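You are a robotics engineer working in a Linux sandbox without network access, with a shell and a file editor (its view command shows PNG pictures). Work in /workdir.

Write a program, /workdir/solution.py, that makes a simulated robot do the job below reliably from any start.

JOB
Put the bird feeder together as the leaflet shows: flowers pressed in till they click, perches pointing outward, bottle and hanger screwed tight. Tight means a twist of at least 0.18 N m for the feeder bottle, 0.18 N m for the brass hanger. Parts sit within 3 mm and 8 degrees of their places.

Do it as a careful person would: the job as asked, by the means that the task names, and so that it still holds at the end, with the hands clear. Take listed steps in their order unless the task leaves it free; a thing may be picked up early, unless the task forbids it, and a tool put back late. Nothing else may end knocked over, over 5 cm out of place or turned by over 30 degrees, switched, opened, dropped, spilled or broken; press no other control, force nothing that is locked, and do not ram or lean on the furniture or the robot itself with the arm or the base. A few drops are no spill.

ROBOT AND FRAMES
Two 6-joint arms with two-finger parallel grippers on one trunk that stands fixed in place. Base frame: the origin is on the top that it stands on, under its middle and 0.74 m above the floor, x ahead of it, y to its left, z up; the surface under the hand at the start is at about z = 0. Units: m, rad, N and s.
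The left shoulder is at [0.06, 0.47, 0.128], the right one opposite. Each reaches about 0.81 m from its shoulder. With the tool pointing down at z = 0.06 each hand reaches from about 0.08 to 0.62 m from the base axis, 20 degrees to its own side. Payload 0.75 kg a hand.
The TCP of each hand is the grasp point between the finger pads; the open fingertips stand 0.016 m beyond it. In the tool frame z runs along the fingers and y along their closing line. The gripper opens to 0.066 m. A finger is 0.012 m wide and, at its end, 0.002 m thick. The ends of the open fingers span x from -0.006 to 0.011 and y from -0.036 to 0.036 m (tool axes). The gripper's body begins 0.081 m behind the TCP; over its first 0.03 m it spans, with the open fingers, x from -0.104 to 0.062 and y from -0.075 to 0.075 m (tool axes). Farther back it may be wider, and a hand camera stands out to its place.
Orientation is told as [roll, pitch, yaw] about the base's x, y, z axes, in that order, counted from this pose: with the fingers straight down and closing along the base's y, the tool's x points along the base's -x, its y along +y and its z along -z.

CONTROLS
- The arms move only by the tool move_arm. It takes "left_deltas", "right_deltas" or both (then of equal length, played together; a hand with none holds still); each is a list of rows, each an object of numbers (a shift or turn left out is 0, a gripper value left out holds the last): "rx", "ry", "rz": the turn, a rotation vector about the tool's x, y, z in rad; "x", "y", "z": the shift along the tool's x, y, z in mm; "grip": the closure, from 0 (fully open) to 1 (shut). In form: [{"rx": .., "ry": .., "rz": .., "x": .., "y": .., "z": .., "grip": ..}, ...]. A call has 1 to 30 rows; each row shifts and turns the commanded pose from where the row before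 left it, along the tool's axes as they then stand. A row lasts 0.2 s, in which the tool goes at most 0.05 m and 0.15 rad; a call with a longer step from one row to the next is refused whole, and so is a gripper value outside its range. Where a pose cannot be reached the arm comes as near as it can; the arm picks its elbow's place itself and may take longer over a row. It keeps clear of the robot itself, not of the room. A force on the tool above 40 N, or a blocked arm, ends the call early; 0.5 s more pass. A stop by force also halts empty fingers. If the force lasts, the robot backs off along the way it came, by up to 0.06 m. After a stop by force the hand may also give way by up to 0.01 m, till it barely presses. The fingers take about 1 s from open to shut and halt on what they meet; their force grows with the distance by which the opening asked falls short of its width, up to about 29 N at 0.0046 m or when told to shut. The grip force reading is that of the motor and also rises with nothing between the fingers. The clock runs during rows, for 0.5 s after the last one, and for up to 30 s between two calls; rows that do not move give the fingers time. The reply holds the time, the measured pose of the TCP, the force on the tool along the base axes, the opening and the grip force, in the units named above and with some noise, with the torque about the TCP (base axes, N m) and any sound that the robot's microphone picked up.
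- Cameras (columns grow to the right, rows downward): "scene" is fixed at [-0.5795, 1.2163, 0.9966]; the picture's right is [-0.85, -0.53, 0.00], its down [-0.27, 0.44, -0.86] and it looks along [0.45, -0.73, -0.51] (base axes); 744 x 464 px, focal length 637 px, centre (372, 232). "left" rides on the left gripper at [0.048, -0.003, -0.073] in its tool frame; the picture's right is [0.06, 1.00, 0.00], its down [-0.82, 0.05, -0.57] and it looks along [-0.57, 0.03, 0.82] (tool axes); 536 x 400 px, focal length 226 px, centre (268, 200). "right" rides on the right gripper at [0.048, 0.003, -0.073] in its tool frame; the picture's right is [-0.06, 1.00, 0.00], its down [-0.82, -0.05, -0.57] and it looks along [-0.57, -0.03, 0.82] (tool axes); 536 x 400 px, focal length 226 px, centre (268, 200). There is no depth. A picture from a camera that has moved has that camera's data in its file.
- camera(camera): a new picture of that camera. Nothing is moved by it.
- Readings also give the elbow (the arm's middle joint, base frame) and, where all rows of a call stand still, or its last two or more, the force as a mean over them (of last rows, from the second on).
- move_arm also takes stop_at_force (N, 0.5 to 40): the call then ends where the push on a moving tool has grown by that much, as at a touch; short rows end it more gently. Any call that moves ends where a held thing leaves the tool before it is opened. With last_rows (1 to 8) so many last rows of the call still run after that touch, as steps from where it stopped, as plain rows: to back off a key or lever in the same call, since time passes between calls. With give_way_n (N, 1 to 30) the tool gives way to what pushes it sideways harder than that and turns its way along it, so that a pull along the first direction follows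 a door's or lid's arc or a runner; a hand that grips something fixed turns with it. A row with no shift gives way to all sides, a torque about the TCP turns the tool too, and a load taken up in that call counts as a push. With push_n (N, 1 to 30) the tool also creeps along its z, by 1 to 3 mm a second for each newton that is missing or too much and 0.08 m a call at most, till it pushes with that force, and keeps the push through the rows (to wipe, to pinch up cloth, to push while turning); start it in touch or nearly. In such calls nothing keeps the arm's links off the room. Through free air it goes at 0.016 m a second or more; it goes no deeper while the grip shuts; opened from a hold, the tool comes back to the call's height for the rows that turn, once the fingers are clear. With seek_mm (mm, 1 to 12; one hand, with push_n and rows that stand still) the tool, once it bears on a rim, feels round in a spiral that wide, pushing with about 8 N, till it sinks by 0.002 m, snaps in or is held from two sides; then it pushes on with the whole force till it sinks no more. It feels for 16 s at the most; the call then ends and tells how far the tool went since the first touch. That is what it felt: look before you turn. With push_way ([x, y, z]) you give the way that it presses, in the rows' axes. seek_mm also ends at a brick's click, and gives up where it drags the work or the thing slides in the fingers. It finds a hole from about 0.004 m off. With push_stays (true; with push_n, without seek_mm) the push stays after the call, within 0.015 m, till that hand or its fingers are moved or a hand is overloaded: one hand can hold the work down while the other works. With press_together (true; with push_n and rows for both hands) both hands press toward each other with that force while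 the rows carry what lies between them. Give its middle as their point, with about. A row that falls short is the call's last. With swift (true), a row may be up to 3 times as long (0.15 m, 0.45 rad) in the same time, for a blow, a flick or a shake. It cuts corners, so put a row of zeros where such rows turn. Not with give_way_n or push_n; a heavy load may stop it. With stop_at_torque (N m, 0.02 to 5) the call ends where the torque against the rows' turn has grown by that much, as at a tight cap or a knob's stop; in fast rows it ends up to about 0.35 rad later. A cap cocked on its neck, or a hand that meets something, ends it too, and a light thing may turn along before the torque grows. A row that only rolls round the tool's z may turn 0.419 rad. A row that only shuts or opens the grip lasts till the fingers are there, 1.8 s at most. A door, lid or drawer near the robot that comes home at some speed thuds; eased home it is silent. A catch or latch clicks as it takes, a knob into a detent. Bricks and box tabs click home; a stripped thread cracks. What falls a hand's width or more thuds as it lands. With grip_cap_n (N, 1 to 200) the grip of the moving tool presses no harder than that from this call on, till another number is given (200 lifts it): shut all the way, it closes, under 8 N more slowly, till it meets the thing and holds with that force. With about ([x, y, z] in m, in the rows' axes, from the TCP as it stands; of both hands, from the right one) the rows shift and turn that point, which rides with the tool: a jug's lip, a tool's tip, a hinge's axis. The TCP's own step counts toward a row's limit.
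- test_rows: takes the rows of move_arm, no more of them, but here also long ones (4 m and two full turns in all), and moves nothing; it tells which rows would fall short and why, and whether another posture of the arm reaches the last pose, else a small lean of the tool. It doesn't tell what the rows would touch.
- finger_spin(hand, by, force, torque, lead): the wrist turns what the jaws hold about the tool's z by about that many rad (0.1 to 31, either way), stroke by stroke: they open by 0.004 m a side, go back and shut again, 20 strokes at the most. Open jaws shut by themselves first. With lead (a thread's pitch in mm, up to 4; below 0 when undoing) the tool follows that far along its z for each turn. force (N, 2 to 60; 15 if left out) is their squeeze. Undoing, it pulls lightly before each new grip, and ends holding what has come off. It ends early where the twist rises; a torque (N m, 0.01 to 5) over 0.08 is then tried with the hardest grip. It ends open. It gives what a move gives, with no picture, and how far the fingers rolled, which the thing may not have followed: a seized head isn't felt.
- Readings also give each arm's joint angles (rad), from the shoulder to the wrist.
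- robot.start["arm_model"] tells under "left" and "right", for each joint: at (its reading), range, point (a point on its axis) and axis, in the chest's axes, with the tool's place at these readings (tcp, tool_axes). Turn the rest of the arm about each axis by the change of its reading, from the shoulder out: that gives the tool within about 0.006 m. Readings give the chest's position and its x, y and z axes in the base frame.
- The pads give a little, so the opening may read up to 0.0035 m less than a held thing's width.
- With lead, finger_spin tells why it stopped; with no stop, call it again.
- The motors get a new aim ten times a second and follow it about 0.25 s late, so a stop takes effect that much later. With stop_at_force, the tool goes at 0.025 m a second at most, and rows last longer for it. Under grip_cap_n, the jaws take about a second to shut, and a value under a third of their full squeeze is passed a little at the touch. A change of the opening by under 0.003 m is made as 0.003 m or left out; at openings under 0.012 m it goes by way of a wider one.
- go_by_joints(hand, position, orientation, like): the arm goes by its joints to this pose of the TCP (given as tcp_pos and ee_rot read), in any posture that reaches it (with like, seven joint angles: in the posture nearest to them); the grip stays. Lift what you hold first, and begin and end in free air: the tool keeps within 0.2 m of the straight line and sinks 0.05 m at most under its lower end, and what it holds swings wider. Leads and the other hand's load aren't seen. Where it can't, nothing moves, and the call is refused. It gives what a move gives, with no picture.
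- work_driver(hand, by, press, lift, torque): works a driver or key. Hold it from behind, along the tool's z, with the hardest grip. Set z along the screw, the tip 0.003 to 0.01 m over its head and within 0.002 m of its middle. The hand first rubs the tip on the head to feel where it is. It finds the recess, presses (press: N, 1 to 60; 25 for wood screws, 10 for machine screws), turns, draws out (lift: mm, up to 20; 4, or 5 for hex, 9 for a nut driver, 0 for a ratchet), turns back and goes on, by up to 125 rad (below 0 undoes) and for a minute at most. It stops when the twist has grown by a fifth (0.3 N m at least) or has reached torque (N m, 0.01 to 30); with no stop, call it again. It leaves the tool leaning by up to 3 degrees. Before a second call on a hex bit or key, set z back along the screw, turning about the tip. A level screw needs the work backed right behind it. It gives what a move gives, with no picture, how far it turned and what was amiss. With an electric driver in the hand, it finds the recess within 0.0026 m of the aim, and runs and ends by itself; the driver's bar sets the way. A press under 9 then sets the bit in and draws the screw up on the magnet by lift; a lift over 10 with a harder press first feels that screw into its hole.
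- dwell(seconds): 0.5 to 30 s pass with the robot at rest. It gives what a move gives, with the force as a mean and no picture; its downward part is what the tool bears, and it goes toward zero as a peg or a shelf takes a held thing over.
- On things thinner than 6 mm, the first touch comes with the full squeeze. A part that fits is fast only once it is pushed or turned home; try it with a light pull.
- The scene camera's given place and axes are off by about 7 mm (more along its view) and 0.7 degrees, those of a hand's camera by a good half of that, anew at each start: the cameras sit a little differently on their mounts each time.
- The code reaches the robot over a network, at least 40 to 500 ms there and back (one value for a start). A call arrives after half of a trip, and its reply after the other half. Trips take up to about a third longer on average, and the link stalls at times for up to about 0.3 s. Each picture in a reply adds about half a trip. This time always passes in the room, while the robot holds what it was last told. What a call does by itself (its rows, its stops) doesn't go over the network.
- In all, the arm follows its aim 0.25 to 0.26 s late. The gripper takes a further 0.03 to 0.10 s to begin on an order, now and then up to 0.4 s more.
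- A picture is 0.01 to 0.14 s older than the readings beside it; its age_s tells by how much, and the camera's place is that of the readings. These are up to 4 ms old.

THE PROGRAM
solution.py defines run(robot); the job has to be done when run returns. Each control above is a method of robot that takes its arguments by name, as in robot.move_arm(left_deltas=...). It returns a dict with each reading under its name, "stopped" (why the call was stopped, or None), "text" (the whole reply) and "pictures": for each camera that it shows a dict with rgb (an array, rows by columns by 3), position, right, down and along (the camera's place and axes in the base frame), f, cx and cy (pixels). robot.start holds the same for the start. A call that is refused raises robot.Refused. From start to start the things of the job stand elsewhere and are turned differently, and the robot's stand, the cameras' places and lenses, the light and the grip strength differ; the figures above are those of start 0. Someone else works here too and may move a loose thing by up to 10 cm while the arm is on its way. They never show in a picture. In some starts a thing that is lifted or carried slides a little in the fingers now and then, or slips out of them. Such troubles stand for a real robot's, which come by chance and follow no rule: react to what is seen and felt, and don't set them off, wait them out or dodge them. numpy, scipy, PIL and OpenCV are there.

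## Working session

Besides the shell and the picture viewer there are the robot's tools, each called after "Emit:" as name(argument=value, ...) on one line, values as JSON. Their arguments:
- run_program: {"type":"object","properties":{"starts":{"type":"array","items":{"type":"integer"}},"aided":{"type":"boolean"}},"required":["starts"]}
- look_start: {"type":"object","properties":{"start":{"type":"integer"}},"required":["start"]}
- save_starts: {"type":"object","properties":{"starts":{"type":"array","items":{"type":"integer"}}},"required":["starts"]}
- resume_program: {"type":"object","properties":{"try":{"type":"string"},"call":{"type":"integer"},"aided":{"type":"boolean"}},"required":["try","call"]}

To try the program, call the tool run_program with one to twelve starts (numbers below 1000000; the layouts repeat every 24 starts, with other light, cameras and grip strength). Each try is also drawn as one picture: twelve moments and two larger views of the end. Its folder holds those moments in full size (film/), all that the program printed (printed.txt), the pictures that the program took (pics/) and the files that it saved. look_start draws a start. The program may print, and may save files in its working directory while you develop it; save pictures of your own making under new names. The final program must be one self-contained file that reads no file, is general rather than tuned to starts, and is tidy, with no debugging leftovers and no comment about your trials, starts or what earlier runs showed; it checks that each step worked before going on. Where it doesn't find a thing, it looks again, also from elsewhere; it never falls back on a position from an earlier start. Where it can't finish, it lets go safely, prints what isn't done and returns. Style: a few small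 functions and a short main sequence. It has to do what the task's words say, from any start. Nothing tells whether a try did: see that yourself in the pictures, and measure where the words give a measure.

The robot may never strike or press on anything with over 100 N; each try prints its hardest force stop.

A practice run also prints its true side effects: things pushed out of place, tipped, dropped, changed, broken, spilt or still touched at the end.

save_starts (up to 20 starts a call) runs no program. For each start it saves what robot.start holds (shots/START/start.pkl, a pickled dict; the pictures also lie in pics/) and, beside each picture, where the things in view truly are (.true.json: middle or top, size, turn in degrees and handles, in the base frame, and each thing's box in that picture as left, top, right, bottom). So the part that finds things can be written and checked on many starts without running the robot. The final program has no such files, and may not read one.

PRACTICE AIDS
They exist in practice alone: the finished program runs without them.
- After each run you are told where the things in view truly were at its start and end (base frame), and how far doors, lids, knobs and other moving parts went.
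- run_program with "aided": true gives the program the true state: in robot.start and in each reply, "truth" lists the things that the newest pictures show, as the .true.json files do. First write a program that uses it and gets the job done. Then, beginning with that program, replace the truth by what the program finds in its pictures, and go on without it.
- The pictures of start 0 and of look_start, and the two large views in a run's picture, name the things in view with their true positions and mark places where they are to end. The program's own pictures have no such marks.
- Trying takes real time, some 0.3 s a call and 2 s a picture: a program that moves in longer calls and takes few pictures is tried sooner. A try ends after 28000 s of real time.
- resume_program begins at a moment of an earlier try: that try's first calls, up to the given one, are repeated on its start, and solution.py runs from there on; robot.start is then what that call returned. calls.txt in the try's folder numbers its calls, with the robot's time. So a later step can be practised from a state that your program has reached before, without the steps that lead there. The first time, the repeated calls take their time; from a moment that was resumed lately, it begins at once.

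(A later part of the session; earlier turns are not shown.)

Emit:
run_program(starts=[2,1,4], aided=true)

```text
start 2: the program ran to its end; ended at 1295 s after 513 calls; force stops 0; side effects: none; picture: runs/018_start2/film.png
truly, at the start (base frame, m): feeder dish middle [0.221, 0.004, 0.022], turned 85.0 degrees; black perch middle [0.298, -0.396, 0.008], turned -59.0 degrees; black perch middle [0.117, -0.167, 0.008], turned 13.0 degrees; black perch middle [0.526, -0.152, 0.008], turned -142.0 degrees; black perch middle [0.501, 0.021, 0.008], turned 111.0 degrees; white seal middle [0.091, 0.259, 0.005], turned -61.0 degrees; green ant moat middle [0.488, 0.373, 0.011], turned 59.0 degrees; yellow flower middle [0.375, -0.005, 0.013], turned -73.0 degrees; yellow flower middle [0.429, 0.234, 0.013], turned 138.0 degrees; yellow flower middle [0.239, 0.403, 0.013], turned 44.0 degrees; yellow flower middle [0.372, 0.044, 0.013], turned -95.0 degrees; feeder bottle middle [0.488, 0.13, 0.029], turned -12.0 degrees; brass hanger middle [0.205, -0.334, 0.009], turned -3.0 degrees; perch holder middle [0.33, -0.235, 0.009], turned -90.0 degrees; flower holder middle [0.28, 0.21, 0.008], turned -90.0 degrees; leaflet middle [0.718, 0.037, 0.133], turned -86.0 degrees
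truly, at the end (base frame, m): feeder dish middle [0.228, -0.014, 0.022], turned -118.0 degrees; black perch middle [0.311, -0.059, 0.026], turned -31.0 degrees; black perch middle [0.144, 0.03, 0.025], turned 154.0 degrees; black perch middle [0.183, -0.097, 0.025], turned -119.0 degrees; black perch middle [0.272, 0.07, 0.025], turned 62.0 degrees; white seal middle [0.228, -0.014, 0.029], turned 11.0 degrees; green ant moat middle [0.488, 0.373, 0.011], turned 59.0 degrees; yellow flower middle [0.272, -0.037, 0.039], turned 123.0 degrees; yellow flower middle [0.251, 0.03, 0.039], turned 143.0 degrees; yellow flower middle [0.205, -0.058, 0.039], turned 132.0 degrees; yellow flower middle [0.184, 0.01, 0.039], turned 113.0 degrees; feeder bottle middle [0.469, 0.135, 0.079], turned -145.0 degrees; brass hanger middle [0.205, -0.334, 0.009], turned -3.0 degrees; perch holder middle [0.33, -0.235, 0.009], turned -90.0 degrees; flower holder middle [0.28, 0.21, 0.008], turned -90.0 degrees
Setback: the dish is not where it was
Setback: the dish is not where it was
Setback: the dish is not where it was
Setback: the dish is not where it was
Setback: the dish is not where it was
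Setback: the dish is not where it was
Setback: the dish is not where it was
Stopped, as there were too many setbacks. Not fitted: 1 x bottle, 1 x moat, 1 x hanger.
calls 513 pics 129 t 1294.7 cpu 135 MB 307

start 1: the program ran to its end; ended at 1105 s after 404 calls; force stops 0; side effects: none; picture: runs/018_start1/film.png
truly, at the start (base frame, m): feeder dish middle [0.365, 0.001, 0.022], turned -76.0 degrees; black perch middle [0.392, -0.51, 0.008], turned -162.0 degrees; black perch middle [0.393, -0.36, 0.008], turned -83.0 degrees; black perch middle [0.477, -0.228, 0.008], turned -57.0 degrees; black perch middle [0.497, -0.317, 0.008], turned -106.0 degrees; white seal middle [0.384, 0.366, 0.005], turned 18.0 degrees; green ant moat middle [0.178, 0.328, 0.011], turned 19.0 degrees; yellow flower middle [0.195, 0.043, 0.013], turned -156.0 degrees; yellow flower middle [0.183, 0.1, 0.013], turned -51.0 degrees; yellow flower middle [0.149, -0.024, 0.013], turned 24.0 degrees; yellow flower middle [0.357, 0.156, 0.013], turned -129.0 degrees; feeder bottle middle [0.472, 0.249, 0.029], turned 142.0 degrees; brass hanger middle [0.22, -0.4, 0.009], turned -49.0 degrees; flower holder middle [0.28, 0.21, 0.008], turned -90.0 degrees; perch holder middle [0.33, -0.235, 0.009], turned -90.0 degrees; leaflet middle [0.715, 0.035, 0.133], turned -89.0 degrees
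truly, at the end (base frame, m): feeder dish middle [0.26, -0.046, 0.022], turned 173.0 degrees; black perch middle [0.392, -0.51, 0.008], turned -162.0 degrees; black perch middle [0.393, -0.36, 0.008], turned -83.0 degrees; black perch middle [0.477, -0.228, 0.008], turned -57.0 degrees; black perch middle [0.497, -0.317, 0.008], turned -106.0 degrees; white seal middle [0.384, 0.366, 0.005], turned 18.0 degrees; green ant moat middle [0.178, 0.328, 0.011], turned 19.0 degrees; yellow flower middle [0.266, 0.003, 0.039], turned -161.0 degrees; yellow flower middle [0.209, -0.04, 0.04], turned 120.0 degrees; yellow flower middle [0.092, -0.094, 0.013], turned 22.0 degrees; yellow flower middle [0.309, -0.052, 0.039], turned 35.0 degrees; feeder bottle middle [0.472, 0.249, 0.029], turned 142.0 degrees; brass hanger middle [0.22, -0.4, 0.009], turned -49.0 degrees; flower holder middle [0.28, 0.21, 0.008], turned -90.0 degrees; perch holder middle [0.33, -0.235, 0.009], turned -90.0 degrees
Setback: the flower was not gripped as meant
Setback: the flower was not gripped as meant
Setback: the flower was not gripped as meant
Setback: the flower was not gripped as meant
Setback: the dish was not gripped as meant
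Setback: the dish was not gripped as meant
Setback: the dish was not gripped as meant
Stopped, as there were too many setbacks. Not fitted: 1 x flower, 4 x perch, 1 x seal, 1 x bottle, 1 x moat, 1 x hanger.
calls 404 pics 81 t 1104.8 cpu 114 MB 249

start 4: the program ran to its end; ended at 670 s after 265 calls; force stops 0; side effects: none; picture: runs/018_start4/film.png
truly, at the start (base frame, m): feeder dish middle [0.308, -0.006, 0.022], turned -20.0 degrees; black perch middle [0.442, -0.406, 0.008], turned 131.0 degrees; black perch middle [0.486, -0.184, 0.008], turned -87.0 degrees; black perch middle [0.14, -0.278, 0.023], turned 37.0 degrees; black perch middle [0.343, -0.337, 0.015], turned -179.0 degrees; white seal middle [0.191, 0.234, 0.005], turned -76.0 degrees; green ant moat middle [0.079, 0.281, 0.011], turned -44.0 degrees; yellow flower middle [0.435, 0.194, 0.013], turned 156.0 degrees; yellow flower middle [0.474, 0.148, 0.013], turned 33.0 degrees; yellow flower middle [0.468, 0.239, 0.013], turned 49.0 degrees; yellow flower middle [0.527, 0.361, 0.013], turned -152.0 degrees; feeder bottle middle [0.259, 0.447, 0.029], turned 41.0 degrees; brass hanger middle [0.203, -0.434, 0.009], turned 11.0 degrees; perch holder middle [0.247, -0.254, 0.009], turned -66.0 degrees; flower holder middle [0.359, 0.264, 0.008], turned -114.0 degrees; leaflet middle [0.712, 0.075, 0.133], turned -98.0 degrees
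truly, at the end (base frame, m): feeder dish middle [0.229, -0.011, 0.022], turned 148.0 degrees; black perch middle [0.442, -0.406, 0.008], turned 131.0 degrees; black perch middle [0.14, -0.278, 0.023], turned 37.0 degrees; black perch middle [0.343, -0.337, 0.015], turned -179.0 degrees; white seal middle [0.191, 0.234, 0.005], turned -76.0 degrees; green ant moat middle [0.079, 0.281, 0.011], turned -44.0 degrees; yellow flower middle [0.437, 0.191, 0.013], turned 167.0 degrees; yellow flower middle [0.527, 0.361, 0.013], turned -152.0 degrees; feeder bottle middle [0.259, 0.447, 0.029], turned 41.0 degrees; brass hanger middle [0.203, -0.434, 0.009], turned 11.0 degrees; flower holder middle [0.359, 0.264, 0.008], turned -114.0 degrees; perch holder middle [0.247, -0.254, 0.009], turned -66.0 degrees
Setback: the flower was not gripped as meant
Setback: the flower was not gripped as meant
Setback: the flower was not gripped as meant
Setback: the flower was not gripped as meant
Setback: the flower was not gripped as meant
Setback: the flower was not gripped as meant
Setback: the flower was not gripped as meant
Stopped, as there were too many setbacks. Not fitted: 2 x flower, 4 x perch, 1 x seal, 1 x bottle, 1 x moat, 1 x hanger.
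calls 265 pics 66 t 670.1 cpu 112 MB 233
```

```bash
cd /workdir; grep -v "TEXT move_arm \(the\|stopped\)" runs/018_start2/out.txt | cut -c1-190 | head -170
```

```text
#57 site [230. -10.   0.] []
#59 move dish [220.42   2.97  21.5 ] right -> [230. -10.   0.]
#66 pick dish right miss [ 0.96 -0.25  0.32] q 0.82 open 0.0312 32.8
#70 held dish [0.54 0.11 0.16] [ 0.3  -0.28 -0.03] q 0.7 313 313 open 0.0312
#72 put [-0.36 -0.09 -0.36] [9.3, 16.9, 7.0]
#74 site [230. -10.   0.] []
#77 CHECKPOINT flower0 77
#80 plan flower [428.77 231.83  12.87] 0 left tilts 15 15 3 [255.66  32.92  25.51]
#87 pick flower left miss [-0.88 -0.97 -0.88] q 0.61 open 0.0263 33.0
#90 held flower [ 0.27 -0.33 -0.78] [-0.01 -0.02 -0.17] q 0.53 45 47 open 0.0263
#90 dish [-0.09  0.34  0.3 ] [-0.23  0.36 -0.01] 0.83 268
#92 lined [-0.49 -0.39  0.95]
#93 lower 0.004 [-0.1  -0.03  5.93] [2.4, -3.6, 1.2]
#94    TEXT move_arm heard: snap
#94 STOP move_arm stopped in row 5 (left hand): it sank and bears again, or is held from two sides; the commanded pose is now the measured one
#97 in place flower [-0.02  0.05  0.9 ] [-0.05  0.02 -0.07] 0.62 52 colour 0.9 dish 0.81
#97 CHECKPOINT flower1 97
#101 plan flower [374.45  -6.63  12.68] 0 right tilts 15 15 2 [274.02 -36.08  26.  ]
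#109 pick flower right miss [0.98 0.3  0.92] q 0.6 open 0.0265 33.2
#113 held flower [ 1.11 -0.04 -0.41] [0.17 4.45 0.16] q 0.64 43 52 open 0.0265
#113 dish [0.32 0.14 0.25] [ 0.11 -0.08  0.09] 0.78 299
#119 lined [-0.34  0.01  0.34]
#120 lower 0.004 [-0.6  -0.18  4.9 ] [4.6, 10.7, 3.8]
#121    TEXT move_arm heard: snap
#121 STOP move_arm stopped in row 5 (right hand): it sank and bears again, or is held from two sides; the commanded pose is now the measured one
#124 in place flower [0.13 0.14 0.29] [0.02 0.51 0.03] 0.62 52 colour 0.85 dish 0.75
#124 CHECKPOINT flower2 124
#128 plan flower [371.36  42.45  12.81] 0 left tilts 15 15 0 [187.84  14.99  25.47]
#137 pick flower left miss [-0.18  0.78  0.02] q 0.62 open 0.0265 33.4
#141 held flower [ 0.08 -0.22 -1.  ] [-0.03  0.01 -0.44] q 0.54 46 49 open 0.0263
#141 dish [ 0.07 -0.22  0.36] [-0.26 -0.05 -0.13] 0.86 244
#142 lined [-0.09  0.24 -0.79]
#143 lower 0.004 [ 0.34 -0.19  6.4 ] [-1.1, 0.8, 0.0]
#144    TEXT move_arm heard: snap
#144 STOP move_arm stopped in row 5 (left hand): it sank and bears again, or is held from two sides; the commanded pose is now the measured one
#147 in place flower [-0.   -0.05  0.54] [0.03 0.05 0.55] 0.63 54 colour 0.88 dish 0.8
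#147 CHECKPOINT flower3 147
#185 plan flower [240.52 401.22  12.82] 0 left tilts 15 15 0 [207.48 -53.29  25.78]
#192 pick flower left miss [-1.16  0.05 -1.4 ] q 0.6 open 0.0263 32.7
#196 held flower [-0.17 -0.32  1.37] [0.01 0.1  0.21] q 0.62 53 55 open 0.0263
#196 dish [ 0.07 -0.2   0.06] [-0.12 -0.09  0.03] 0.78 236
#198 lined [0.07 0.22 0.12]
#199 lower 0.004 [-0.3   0.    7.57] [-2.4, 6.8, 0.3]
#200    TEXT move_arm heard: snap
#200 STOP move_arm stopped in row 5 (left hand): it sank and bears again, or is held from two sides; the commanded pose is now the measured one
#203 in place flower [-0.13  0.08  0.74] [-0.05 -0.12 -0.15] 0.63 52 colour 0.9 dish 0.78
#203 CHECKPOINT perch0 203
#208 plan perch [ 116.03 -168.05    7.08] 25 right tilts 25 0 0 [160.61  25.42  11.02]
#214 pick perch right miss [-0.73  0.51 -0.82] q 0.86 open 0.0148 32.8
#218 held perch [ 0.12 -0.    0.05] [-0.04 -0.14 -0.02] q 0.68 60 61 open 0.0148
#218 dish [-0.17  0.65  0.3 ] [-0.15  0.22  0.06] 0.69 155
#220 lined [-0.09 -0.33 -1.45]
#221 lower 0.006999999999999999 [0.57 0.56 6.29] [-2.0, -9.6, -4.2]
#223 held perch [ 0.05 -0.01  0.06] [-0.04  0.04  0.09] q 0.63 54 54 open 0.0148
#223 over [ 2.6  -3.76 -1.86] [-1.41 -0.45 -0.32] None
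#226 in place perch [-0.32 -0.26  0.96] [-0.3   0.43  2.85] 0.44 55 colour 0.48 dish 0.53
#226 CHECKPOINT perch1 226
#230 plan perch [ 296.94 -397.92    7.82] 25 right tilts 25 0 1 [299.22 -53.53  12.01]
#237 pick perch right miss [-0.55  0.92 -1.42] q 0.81 open 0.0148 33.5
#240 held perch [0.02 0.06 1.05] [-0.02 -0.28 -0.33] q 0.8 71 80 open 0.0148
#240 dish [ 0.37 -0.68  0.22] [-0.01 -0.21 -0.56] 0.65 149
#241 lined [ 0.01  0.2  -1.33]
#242 lower 0.006999999999999999 [0.58 0.36 8.59] [3.3, 6.3, 3.0]
#244 held perch [ 0.3   0.16 -0.22] [ 0.04 -0.2   0.34] q 0.67 59 62 open 0.0148
#244 over [ 0.5   0.35 -1.16] [ 1.28 -1.14 -4.31] 0.52
#247 in place perch [-0.17  0.36  0.65] [ 0.39  0.03 -4.08] 0.73 92 colour 0.69 dish 0.5
#247 CHECKPOINT perch2 247
#251 plan perch [500.6   19.75   7.98] 26 left tilts 26 1 1 [265.08  57.3   11.08]
#259 pick perch left miss [ 1.22  0.95 -0.24] q 0.7 open 0.0148 33.0
#262 held perch [ 0.13 -0.21 -0.78] [ 0.03 -0.22 -0.3 ] q 0.68 64 64 open 0.0148
#262 dish [-1.06  0.55 -0.1 ] [-0.49  0.11  0.67] 0.71 160
#267 lined [-0.58  0.15  0.56]
#268 lower 0.006999999999999999 [-1.28 -1.27 11.08] [2.0, -4.2, 5.4]
#270 held perch [ 0.14 -0.11 -0.16] [-0.01 -0.13 -0.04] q 0.7 64 65 open 0.0148
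#270 over [-1.34 -1.49 10.81] [-0.55 -0.08  1.05] 0.65
#271 STOP move_arm stopped in row 5 (left hand): it sank and bears again, or is held from two sides; the commanded pose is now the measured one
#272 held perch [ 0.06  0.12 -0.19] [-0.03 -0.1   0.67] q 0.68 63 63 open 0.0148
#272 over [-0.63 -0.94  0.12] [-1.35 -0.19  0.51] 0.61
#275 in place perch [ 0.04 -0.18 -0.15] [ 0.21 -0.48  0.83] 0.73 88 colour 0.71 dish 0.71
#275 CHECKPOINT perch3 275
#280 plan perch [ 525.05 -153.98    7.63] 25 right tilts 25 0 0 [189.1  -86.82  12.02]
#286 pick perch right miss [-0.86 -0.54 -0.29] q 0.71 open 0.0148 33.1
#289 held perch [ 0.5  -0.04 -0.14] [-0.11 -0.07 -0.46] q 0.84 168 167 open 0.0148
#289 dish [ 0.99 -0.34 -0.29] [-0.19  0.08 -0.2 ] 0.56 140
#293 lined [-0.73 -0.03 -0.17]
#294 lower 0.006999999999999999 [-0.46 -0.14  7.14] [2.2, 7.3, 2.8]
#296 held perch [ 0.02 -0.02 -0.24] [-0.06 -0.11  0.13] q 0.82 166 168 open 0.0148
#296 over [-2.46 -0.67 -1.8 ] [-0.17  0.94 -0.14] None
#299 in place perch [-0.38 -0.06 -1.07] [-0.72  0.82 -0.49] 0.79 141 colour 0.84 dish 0.58
#299 CHECKPOINT seal0 299
#304 plan seal [ 91.27 258.13   6.  ] 0 left tilts 0 0 0 [226.59 -13.1   24.62]
#311 pick seal left miss [-1.43 -1.87 -0.6 ] q 0.8 open 0.0476 7.2
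#314 held seal [ 0.16 -0.26  0.13] [-0.03  0.24  0.48] q 0.81 199 201 open 0.0473
#314 dish [-0.11 -0.05  0.11] [-0.38  0.08  0.25] 0.54 290
#315 lined [ 0.04 -0.24 -0.75]
#316 lower 0.013 [-0.28 -0.38 12.68] [-3.8, 9.7, -3.3]
#318 held seal [ 0.02 -0.05  0.31] [ 0.05 -0.15  3.5 ] q 0.53 132 126 open 0.0473
#318 over [ 0.15 -0.88  6.13] [-1.16 -0.45 -3.79] 0.55
#319 STOP move_arm stopped in row 5 (left hand): it sank and bears again, or is held from two sides; the commanded pose is now the measured one
#320 held seal [-0.17 -0.11 -3.24] [-0.13 -0.25  1.56] q 0.5 125 125 open 0.0473
#320 over [ 0.15 -1.04  0.08] [-0.91 -0.65 -5.4 ] 0.55
#323 in place seal [ 0.13 -0.8   0.77] [-0.03 -1.29  0.56] 0.52 109 colour 0.69 dish 0.46
#323 CHECKPOINT bottle0 323
#327 plan bottle [488.55 127.41  29.32] 90 left tilts 30 60 None [460. 145.   0.]
#332 pick bottle left miss [-0.3  -0.6   0.02] q 0.59 open 0.0567 32.8
#336 held bottle [-0.4  -0.27 -0.02] [-0.03  0.69  0.17] q 0.63 252 251 open 0.0567
#338 put [0.88 0.01 0.64] [5.5, -12.9, 2.4]
#342 plan bottle [459.75 144.68  77.04] 0 left tilts 0 0 0 [227.03 -15.09  32.18]
#347 pick bottle left miss [ 0.41 -0.19 -0.39] q 0.63 open 0.0564 32.9
#350 held bottle [ 0.12 -0.44 -1.11] [-0.35  0.28 -0.89] q 0.66 232 232 open 0.0564
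#354 SETBACK the dish is not where it was
#357 held bottle [ 0.02  0.01 -0.09] [-0.19  0.05  0.19] q 0.61 215 213 open 0.0564
#359 put [-0.76  1.45  1.28] [12.7, -12.6, 8.0]
#366 plan bottle [461.01 143.49  78.02] 0 left tilts 0 0 0 [227.12 -14.7   31.99]
#371 pick bottle left miss [-0.81 -0.38 -0.1 ] q 0.72 open 0.0564 32.6
#374 held bottle [-0.13 -0.28 -0.49] [-0.07  0.27 -1.25] q 0.68 242 243 open 0.0564
#376 SETBACK the dish is not where it was
#379 held bottle [-0.11  0.06  0.1 ] [-0.02 -0.2  -0.89] q 0.56 199 197 open 0.0564
#381 put [ 1.74 -0.75  0.32] [1.3, -1.6, 2.2]
#392 plan bottle [461.81 142.66  78.04] 1 left tilts 1 0 0 [227.22 -14.95  32.22]
#400 pick bottle left miss [-0.23  0.92 -0.69] q 0.63 open 0.0567 32.5
#403 held bottle [ 0.03 -0.32 -0.55] [ 0.44  0.28 -1.55] q 0.63 218 220 open 0.0567
#406 SETBACK the dish is not where it was
#409 held bottle [ 0.1  -0.02 -0.02] [-0.06  0.24 -0.4 ] q 0.68 236 237 open 0.0567
#411 put [1.16 0.93 0.88] [8.4, -6.3, 5.1]
#421 plan bottle [463.25 141.03  78.62] 0 left tilts 0 0 0 [227.35 -14.8   31.76]
#427 pick bottle left miss [-0.88  1.09  0.57] q 0.65 open 0.0567 33.1
#430 held bottle [-0.36 -0.36 -0.26] [ 0.58  0.2  -2.23] q 0.62 220 221 open 0.0567
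#433 SETBACK the dish is not where it was
#436 held bottle [ 0.16  0.01 -0.09] [-0.14  0.3  -0.32] q 0.68 242 243 open 0.0567
#438 put [1.53 1.77 0.47] [6.9, -6.3, 6.9]
#444 plan bottle [464.31 138.44  77.79] 0 left tilts 0 1 0 [227.36 -14.5   32.02]
#450 pick bottle left miss [ 0.52  1.31 -0.29] q 0.62 open 0.0567 33.1
#453 held bottle [-0.31 -0.31 -1.36] [ 0.48  0.12 -0.98] q 0.67 232 232 open 0.0567
#455 SETBACK the dish is not where it was
#458 held bottle [ 0.   -0.07 -0.08] [-0.12  0.02 -0.44] q 0.61 216 215 open 0.0567
#460 put [-1.21  2.23  1.25] [9.2, -6.7, 7.6]
#466 plan bottle [465.99 137.25  78.43] 0 left tilts 0 0 0 [227.1  -14.05  31.97]
#472 pick bottle left miss [-1.11 -0.58 -0.24] q 0.68 open 0.0567 32.8
#475 held bottle [ 0.1  -0.32 -0.36] [ 0.03  0.25 -0.94] q 0.68 240 240 open 0.0567
#477 SETBACK the dish is not where it was
#480 held bottle [-0.16  0.1   0.21] [-0.28 -0.19  0.02] q 0.57 198 199 open 0.0567
#482 put [ 3.18 -0.67  0.88] [-3.3, 1.8, -0.6]
#489 plan bottle [468.05 134.47  78.61] 0 left tilts 0 0 0 [227.17 -14.39  32.13]
#499 pick bottle left miss [-0.35 -0.13 -1.11] q 0.69 open 0.0559 33.2
#502 held bottle [ 0.11 -0.36 -0.52] [-0.03  0.35 -0.19] q 0.68 236 237 open 0.0559
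#504 SETBACK the dish is not where it was
#504 TROUBLE there were too many setbacks
#507 held bottle [-0.16  0.2   0.18] [-0.51 -0.21  0.3 ] q 0.63 216 217 open 0.0559
#509 put [ 1.86 -0.03  0.36] [2.3, -2.5, 3.4]
```

```bash
cd /workdir && grep -v "TEXT move_arm \(the\|stopped\)" runs/018_start1/out.txt | cut -c1-170 | grep -v "dish \[\|lined\|held" ; echo; grep -v "TEXT move_arm \(the\|stopped\)" runs/018_start4/out.txt | cut -c1-170| grep -v "dish \[\|lined\|held"
```

```text
#55 site [250. -20.   0.] ['flower', 'flower']
#57 move flower [195.43  45.9   12.68] left -> [115.  85.   0.]
#64 pick flower left miss [-0.99  0.09  0.31] q 0.61 open 0.0264 32.6
#69 put [-0.01  0.03 -0.01] [0.2, -9.2, 2.8]
#71 site [250. -20.   0.] ['flower']
#74 move flower [151.42 -22.92  12.61] right -> [100. -95.   0.]
#81 pick flower right miss [-0.07  0.91  0.29] q 0.62 open 0.0264 33.4
#86 put [0.39 0.53 0.49] [1.1, 7.2, 4.7]
#88 site [250. -20.   0.] []
#102 pick dish right miss [-1.02  0.97  2.33] q 0.87 open 0.0312 33.3
#107 put [-0.11 -0.85  0.01] [5.9, 20.7, 7.4]
#109 site [250. -20.   0.] []
#112 CHECKPOINT flower0 112
#115 plan flower [114.57  84.96  12.76] 0 left tilts 15 15 2 [225.19  23.69  26.16]
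#122 pick flower left miss [ 0.4  -0.49  0.49] q 0.62 open 0.0264 32.9
#135 lower 0.004 [0.26 0.13 5.76] [-6.0, 17.9, -2.7]
#136    TEXT move_arm heard: snap
#139 in place flower [ 0.36 -0.1   0.76] [ 0.08  0.29 -0.09] 0.61 52 colour 0.93 dish 0.75
#139 CHECKPOINT flower1 139
#143 plan flower [182.11 101.36  12.63] 0 right tilts 15 15 2 [207.11 -46.86  26.57]
#152 pick flower right miss [ 0.22 -0.24 -0.92] q 0.65 open 0.0262 33.0
#159 lower 0.004 [0.84 0.16 7.25] [1.8, 8.1, 5.1]
#160    TEXT move_arm heard: snap
#163 in place flower [0.97 0.07 0.78] [-0.13  1.13 -0.09] 0.65 53 colour 0.88 dish 0.71
#163 CHECKPOINT flower2 163
#168 plan flower [355.15 161.46  12.4 ] 0 left tilts 15 15 1 [293.77   4.77  25.94]
#177 pick flower left miss [-1.18 -0.26 -1.65] q 0.65 open 0.0264 33.2
#183 lower 0.004 [-0.09 -0.29  7.59] [-1.1, 6.4, -1.4]
#184    TEXT move_arm heard: snap
#187 in place flower [-0.59  0.05  1.18] [-0.06 -0.47 -0.17] 0.62 53 colour 0.92 dish 0.75
#187 CHECKPOINT flower3 187
#194 plan flower [100.81 -94.73  12.73] 0 right tilts 15 15 0 [275.68 -66.63  26.02]
#196    TEXT move_arm right hand out of reach, approached as far as the arm can: row 10 (row 10: joint 5 at its end (1 is at the shoulder); short by 0.011 m and 0.017 rad
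#207 pick flower right miss [ -9.3  -11.   -10.16] q 0.64 open 0.0 25.5
#209 SETBACK the flower was not gripped as meant
#214 plan flower [ 97.35 -93.8   12.47] 0 right tilts 15 15 0 [274.91 -65.05  25.98]
#227 pick flower right miss [-10.57  -9.26 -11.01] q 0.63 open 0.0 26.0
#229 SETBACK the flower was not gripped as meant
#231    TEXT move_arm right hand out of reach, approached as far as the arm can: row 20 (row 20: the arm can't take that pose from this posture; short by 0.035 m and 0.03
#238    TEXT move_arm right hand out of reach, approached as far as the arm can: row 4 (row 4: joint 6 at its end (1 is at the shoulder); short by 0.009 m and 0.035 rad)
#240    TEXT move_arm right hand out of reach, approached as far as the arm can: row 1 (row 1: joint 6 at its end (1 is at the shoulder); short by 0.039 m and 0.052 rad)
#242    TEXT move_arm right hand out of reach, approached as far as the arm can: row 1 (row 1: joint 6 at its end (1 is at the shoulder); short by 0.043 m and 0.035 rad)
#244    TEXT move_arm right hand out of reach, approached as far as the arm can: row 1 (row 1: joint 6 at its end (1 is at the shoulder); short by 0.046 m and 0.087 rad)
#245    TEXT move_arm right hand out of reach, approached as far as the arm can: row 1 (row 1: joint 6 at its end (1 is at the shoulder); short by 0.015 m and 0.035 rad)
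#249    TEXT move_arm right hand out of reach, approached as far as the arm can: row 5 (row 5: joint 6 at its end (1 is at the shoulder); short by 0.037 m and 0.122 rad)
#250    TEXT move_arm right hand out of reach, approached as far as the arm can: row 3 (row 3: joint 6 at its end (1 is at the shoulder); short by 0.019 m and 0.035 rad)
#254    TEXT move_arm right hand out of reach, approached as far as the arm can: row 1 (row 1: joint 6 at its end (1 is at the shoulder); short by 0.009 m and 0.052 rad)
#258    TEXT move_arm right hand out of reach, approached as far as the arm can: row 4 (row 4: joint 6 at its end (1 is at the shoulder); short by 0.036 m and 0.14 rad)
#262    TEXT move_arm right hand out of reach, approached as far as the arm can: row 2 (row 2: joint 6 at its end (1 is at the shoulder); short by 0.017 m and 0.105 rad)
#266    TEXT move_arm right hand out of reach, approached as far as the arm can: row 3 (row 3: joint 6 at its end (1 is at the shoulder); short by 0.008 m and 0.035 rad)
#271    TEXT move_arm right hand out of reach, approached as far as the arm can: row 3 (row 3: joint 6 at its end (1 is at the shoulder); short by 0.019 m and 0.087 rad)
#273    TEXT move_arm right hand out of reach, approached as far as the arm can: row 1 (row 1: joint 6 at its end (1 is at the shoulder); short by 0.008 m and 0.14 rad)
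#276    TEXT move_arm right hand out of reach, approached as far as the arm can: row 1 (row 1: joint 6 at its end (1 is at the shoulder); short by 0.004 m and 0.122 rad)
#279    TEXT move_arm right hand out of reach, approached as far as the arm can: row 1 (row 1: joint 6 at its end (1 is at the shoulder); short by 0.003 m and 0.052 rad)
#282    TEXT move_arm right hand out of reach, approached as far as the arm can: row 2 (row 2: joint 6 at its end (1 is at the shoulder); short by 0.011 m and 0.105 rad)
#285    TEXT move_arm right hand out of reach, approached as far as the arm can: row 1 (row 1: joint 6 at its end (1 is at the shoulder); short by 0.019 m and 0.14 rad)
#286 plan flower [ 88.03 -91.17  12.58] 180 right tilts 45 50 None [ 194.22 -193.77   12.53]
#288    TEXT move_arm right hand out of reach, approached as far as the arm can: row 1 (row 1: joint 6 at its end (1 is at the shoulder); short by 0.017 m and 0.122 rad)
#291    TEXT move_arm right hand out of reach, approached as far as the arm can: row 2 (row 2: joint 6 at its end (1 is at the shoulder); short by 0.004 m and 0.017 rad)
#300 pick flower right miss [ -10.57   -3.33 -160.27] q 0.68 open 0.0 26.2
#302 SETBACK the flower was not gripped as meant
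#303    TEXT move_arm right hand out of reach, approached as far as the arm can: row 3 (row 3: joint 5, 6 at its end (1 is at the shoulder); short by 0.032 m and 0.122 ra
#307    TEXT move_arm right hand out of reach, approached as far as the arm can: row 1 (row 1: joint 5, 6 at its end (1 is at the shoulder); short by 0.014 m and 0.122 ra
#310 plan flower [ 96.4  -95.18  12.7 ] 0 right tilts 15 15 0 [275.7  -66.23  26.12]
#313    TEXT move_arm right hand out of reach, approached as far as the arm can: row 6 (row 6: joint 5 at its end (1 is at the shoulder); short by 0.034 m and 0.14 rad)
#314    TEXT move_arm right hand out of reach, approached as far as the arm can: row 3 (row 3: joint 5 at its end (1 is at the shoulder); short by 0.005 m and 0.017 rad)
#316    TEXT move_arm right hand out of reach, approached as far as the arm can: row 1 (row 1: joint 5 at its end (1 is at the shoulder); short by 0.012 m and 0.105 rad)
#327 pick flower right miss [-62.16 -70.84 -25.34] q 0.6 open 0.0 26.1
#329 SETBACK the flower was not gripped as meant
#332 site [230. -10.   0.] []
#333    TEXT move_arm right hand out of reach, approached as far as the arm can: row 26 (row 26: joint 5 at its end (1 is at the shoulder); short by 0.002 m and 0.122 rad
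#336    TEXT move_arm right hand out of reach, approached as far as the arm can: row 1 (row 1: joint 5 at its end (1 is at the shoulder); short by 0.013 m and 0.035 rad)
#348 pick dish right miss [  34.46 -101.55  -74.17] q 0.75 open 0.0 25.9
#350 SETBACK the dish was not gripped as meant
#352    TEXT move_arm right hand out of reach, approached as far as the arm can: row 6 (row 6: joint 6 at its end (1 is at the shoulder); short by 0.01 m and 0.105 rad)
#353 site [230. -10.   0.] []
#354    TEXT move_arm right hand out of reach, approached as far as the arm can: row 1 (row 1: joint 6 at its end (1 is at the shoulder); short by 0.013 m and 0.14 rad)
#357    TEXT move_arm right hand out of reach, approached as far as the arm can: row 1 (row 1: joint 6 at its end (1 is at the shoulder); short by 0.014 m and 0.14 rad)
#360    TEXT move_arm right hand out of reach, approached as far as the arm can: row 7 (row 7: joint 6 at its end (1 is at the shoulder); short by 0.007 m and 0.087 rad)
#371 pick dish right miss [  38.63 -118.44  -84.93] q 0.78 open 0.0 26.0
#373 SETBACK the dish was not gripped as meant
#375    TEXT move_arm right hand out of reach, approached as far as the arm can: row 7 (row 7: joint 6 at its end (1 is at the shoulder); short by 0.007 m and 0.052 rad)
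#378    TEXT move_arm right hand out of reach, approached as far as the arm can: row 7 (row 7: joint 6 at its end (1 is at the shoulder); short by 0.005 m and 0.052 rad)
#381 site [230. -10.   0.] []
#383    TEXT move_arm right hand out of reach, approached as far as the arm can: row 8 (row 8: joint 6 at its end (1 is at the shoulder); short by 0.034 m and 0.14 rad)
#386    TEXT move_arm right hand out of reach, approached as far as the arm can: row 1 (row 1: joint 6 at its end (1 is at the shoulder); short by 0.022 m and 0.052 rad)
#389    TEXT move_arm right hand out of reach, approached as far as the arm can: row 2 (row 2: joint 6 at its end (1 is at the shoulder); short by 0.009 m and 0.105 rad)
#400 pick dish right miss [ -6.67  37.26 -51.39] q 0.7 open 0.0 23.4
#402    TEXT move_arm right hand out of reach, approached as far as the arm can: row 4 (row 4: joint 5 at its end (1 is at the shoulder); short by 0.006 m and 0.0 rad)
#402 SETBACK the dish was not gripped as meant
#402 TROUBLE there were too many setbacks

#58 site [230. -10.   0.] []
#67 pick dish right miss [0.66 0.04 1.08] q 0.87 open 0.0312 33.4
#73 put [0.33 1.24 0.33] [5.5, 9.2, 8.0]
#75 site [230. -10.   0.] []
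#78 CHECKPOINT flower0 78
#81 plan flower [471.6  237.44  12.84] 0 left tilts 15 15 2 [256.03  32.45  25.95]
#87 pick flower left miss [0.84 0.11 1.37] q 0.61 open 0.0262 32.8
#100 lower 0.004 [ 1.44 -0.96  7.5 ] [-0.4, 2.5, 1.0]
#101    TEXT move_arm heard: snap
#104 in place flower [0.02 0.02 0.63] [-0.01  0.03  0.07] 0.61 54 colour 0.93 dish 0.83
#104 CHECKPOINT flower1 104
#108 plan flower [477.63 147.67  13.03] 0 left tilts 15 15 1 [274.61 -38.01  26.22]
#116 pick flower left miss [ 0.02  0.04 -0.6 ] q 0.59 open 0.0262 33.1
#124 lower 0.004 [-1.09 -0.5   6.69] [-2.3, 3.5, 1.8]
#125    TEXT move_arm heard: snap
#128 in place flower [-0.16 -0.07  0.94] [ 0.05 -0.14  0.15] 0.61 53 colour 0.94 dish 0.81
#128 CHECKPOINT flower2 128
#132 plan flower [438.24 193.67  12.97] 180 left tilts 45 50 None [438.77 179.22  12.53]
#138 pick flower left miss [-1.38 -0.25  0.05] q 0.53 open 0.0262 32.6
#140 SETBACK the flower was not gripped as meant
#148 plan flower [438.89 192.44  13.05] 180 left tilts 45 50 None [438.77 179.22  12.53]
#154 pick flower left miss [-0.07 -0.01 -1.55] q 0.49 open 0.0262 33.0
#156 SETBACK the flower was not gripped as meant
#165 plan flower [439.08 194.07  13.04] 180 left tilts 45 50 None [438.77 179.22  12.53]
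#173 pick flower left miss [-0.38  0.83 -0.91] q 0.49 open 0.0262 32.8
#175 SETBACK the flower was not gripped as meant
#182 plan flower [438.82 193.69  12.66] 180 left tilts 45 50 None [438.77 179.22  12.53]
#193 pick flower left miss [ 0.7   2.29 -1.43] q 0.53 open 0.0262 32.6
#195 SETBACK the flower was not gripped as meant
#202 plan flower [441.55 194.47  12.72] 180 left tilts 45 50 None [451.23 200.78  12.53]
#212 pick flower left miss [-0.46  0.74 -0.05] q 0.52 open 0.0262 32.7
#214 SETBACK the flower was not gripped as meant
#241 plan flower [442.97 194.93  12.26] 180 left tilts 45 50 None [451.23 200.78  12.53]
#247 pick flower left miss [-1.64 -0.83  0.02] q 0.53 open 0.0262 33.0
#249 SETBACK the flower was not gripped as meant
#254 plan flower [441.64 191.94  12.75] 180 left tilts 45 50 None [438.77 179.22  12.53]
#261 pick flower left miss [-0.03 -0.8  -0.64] q 0.54 open 0.0262 32.8
#263 SETBACK the flower was not gripped as meant
#263 TROUBLE there were too many setbacks
```

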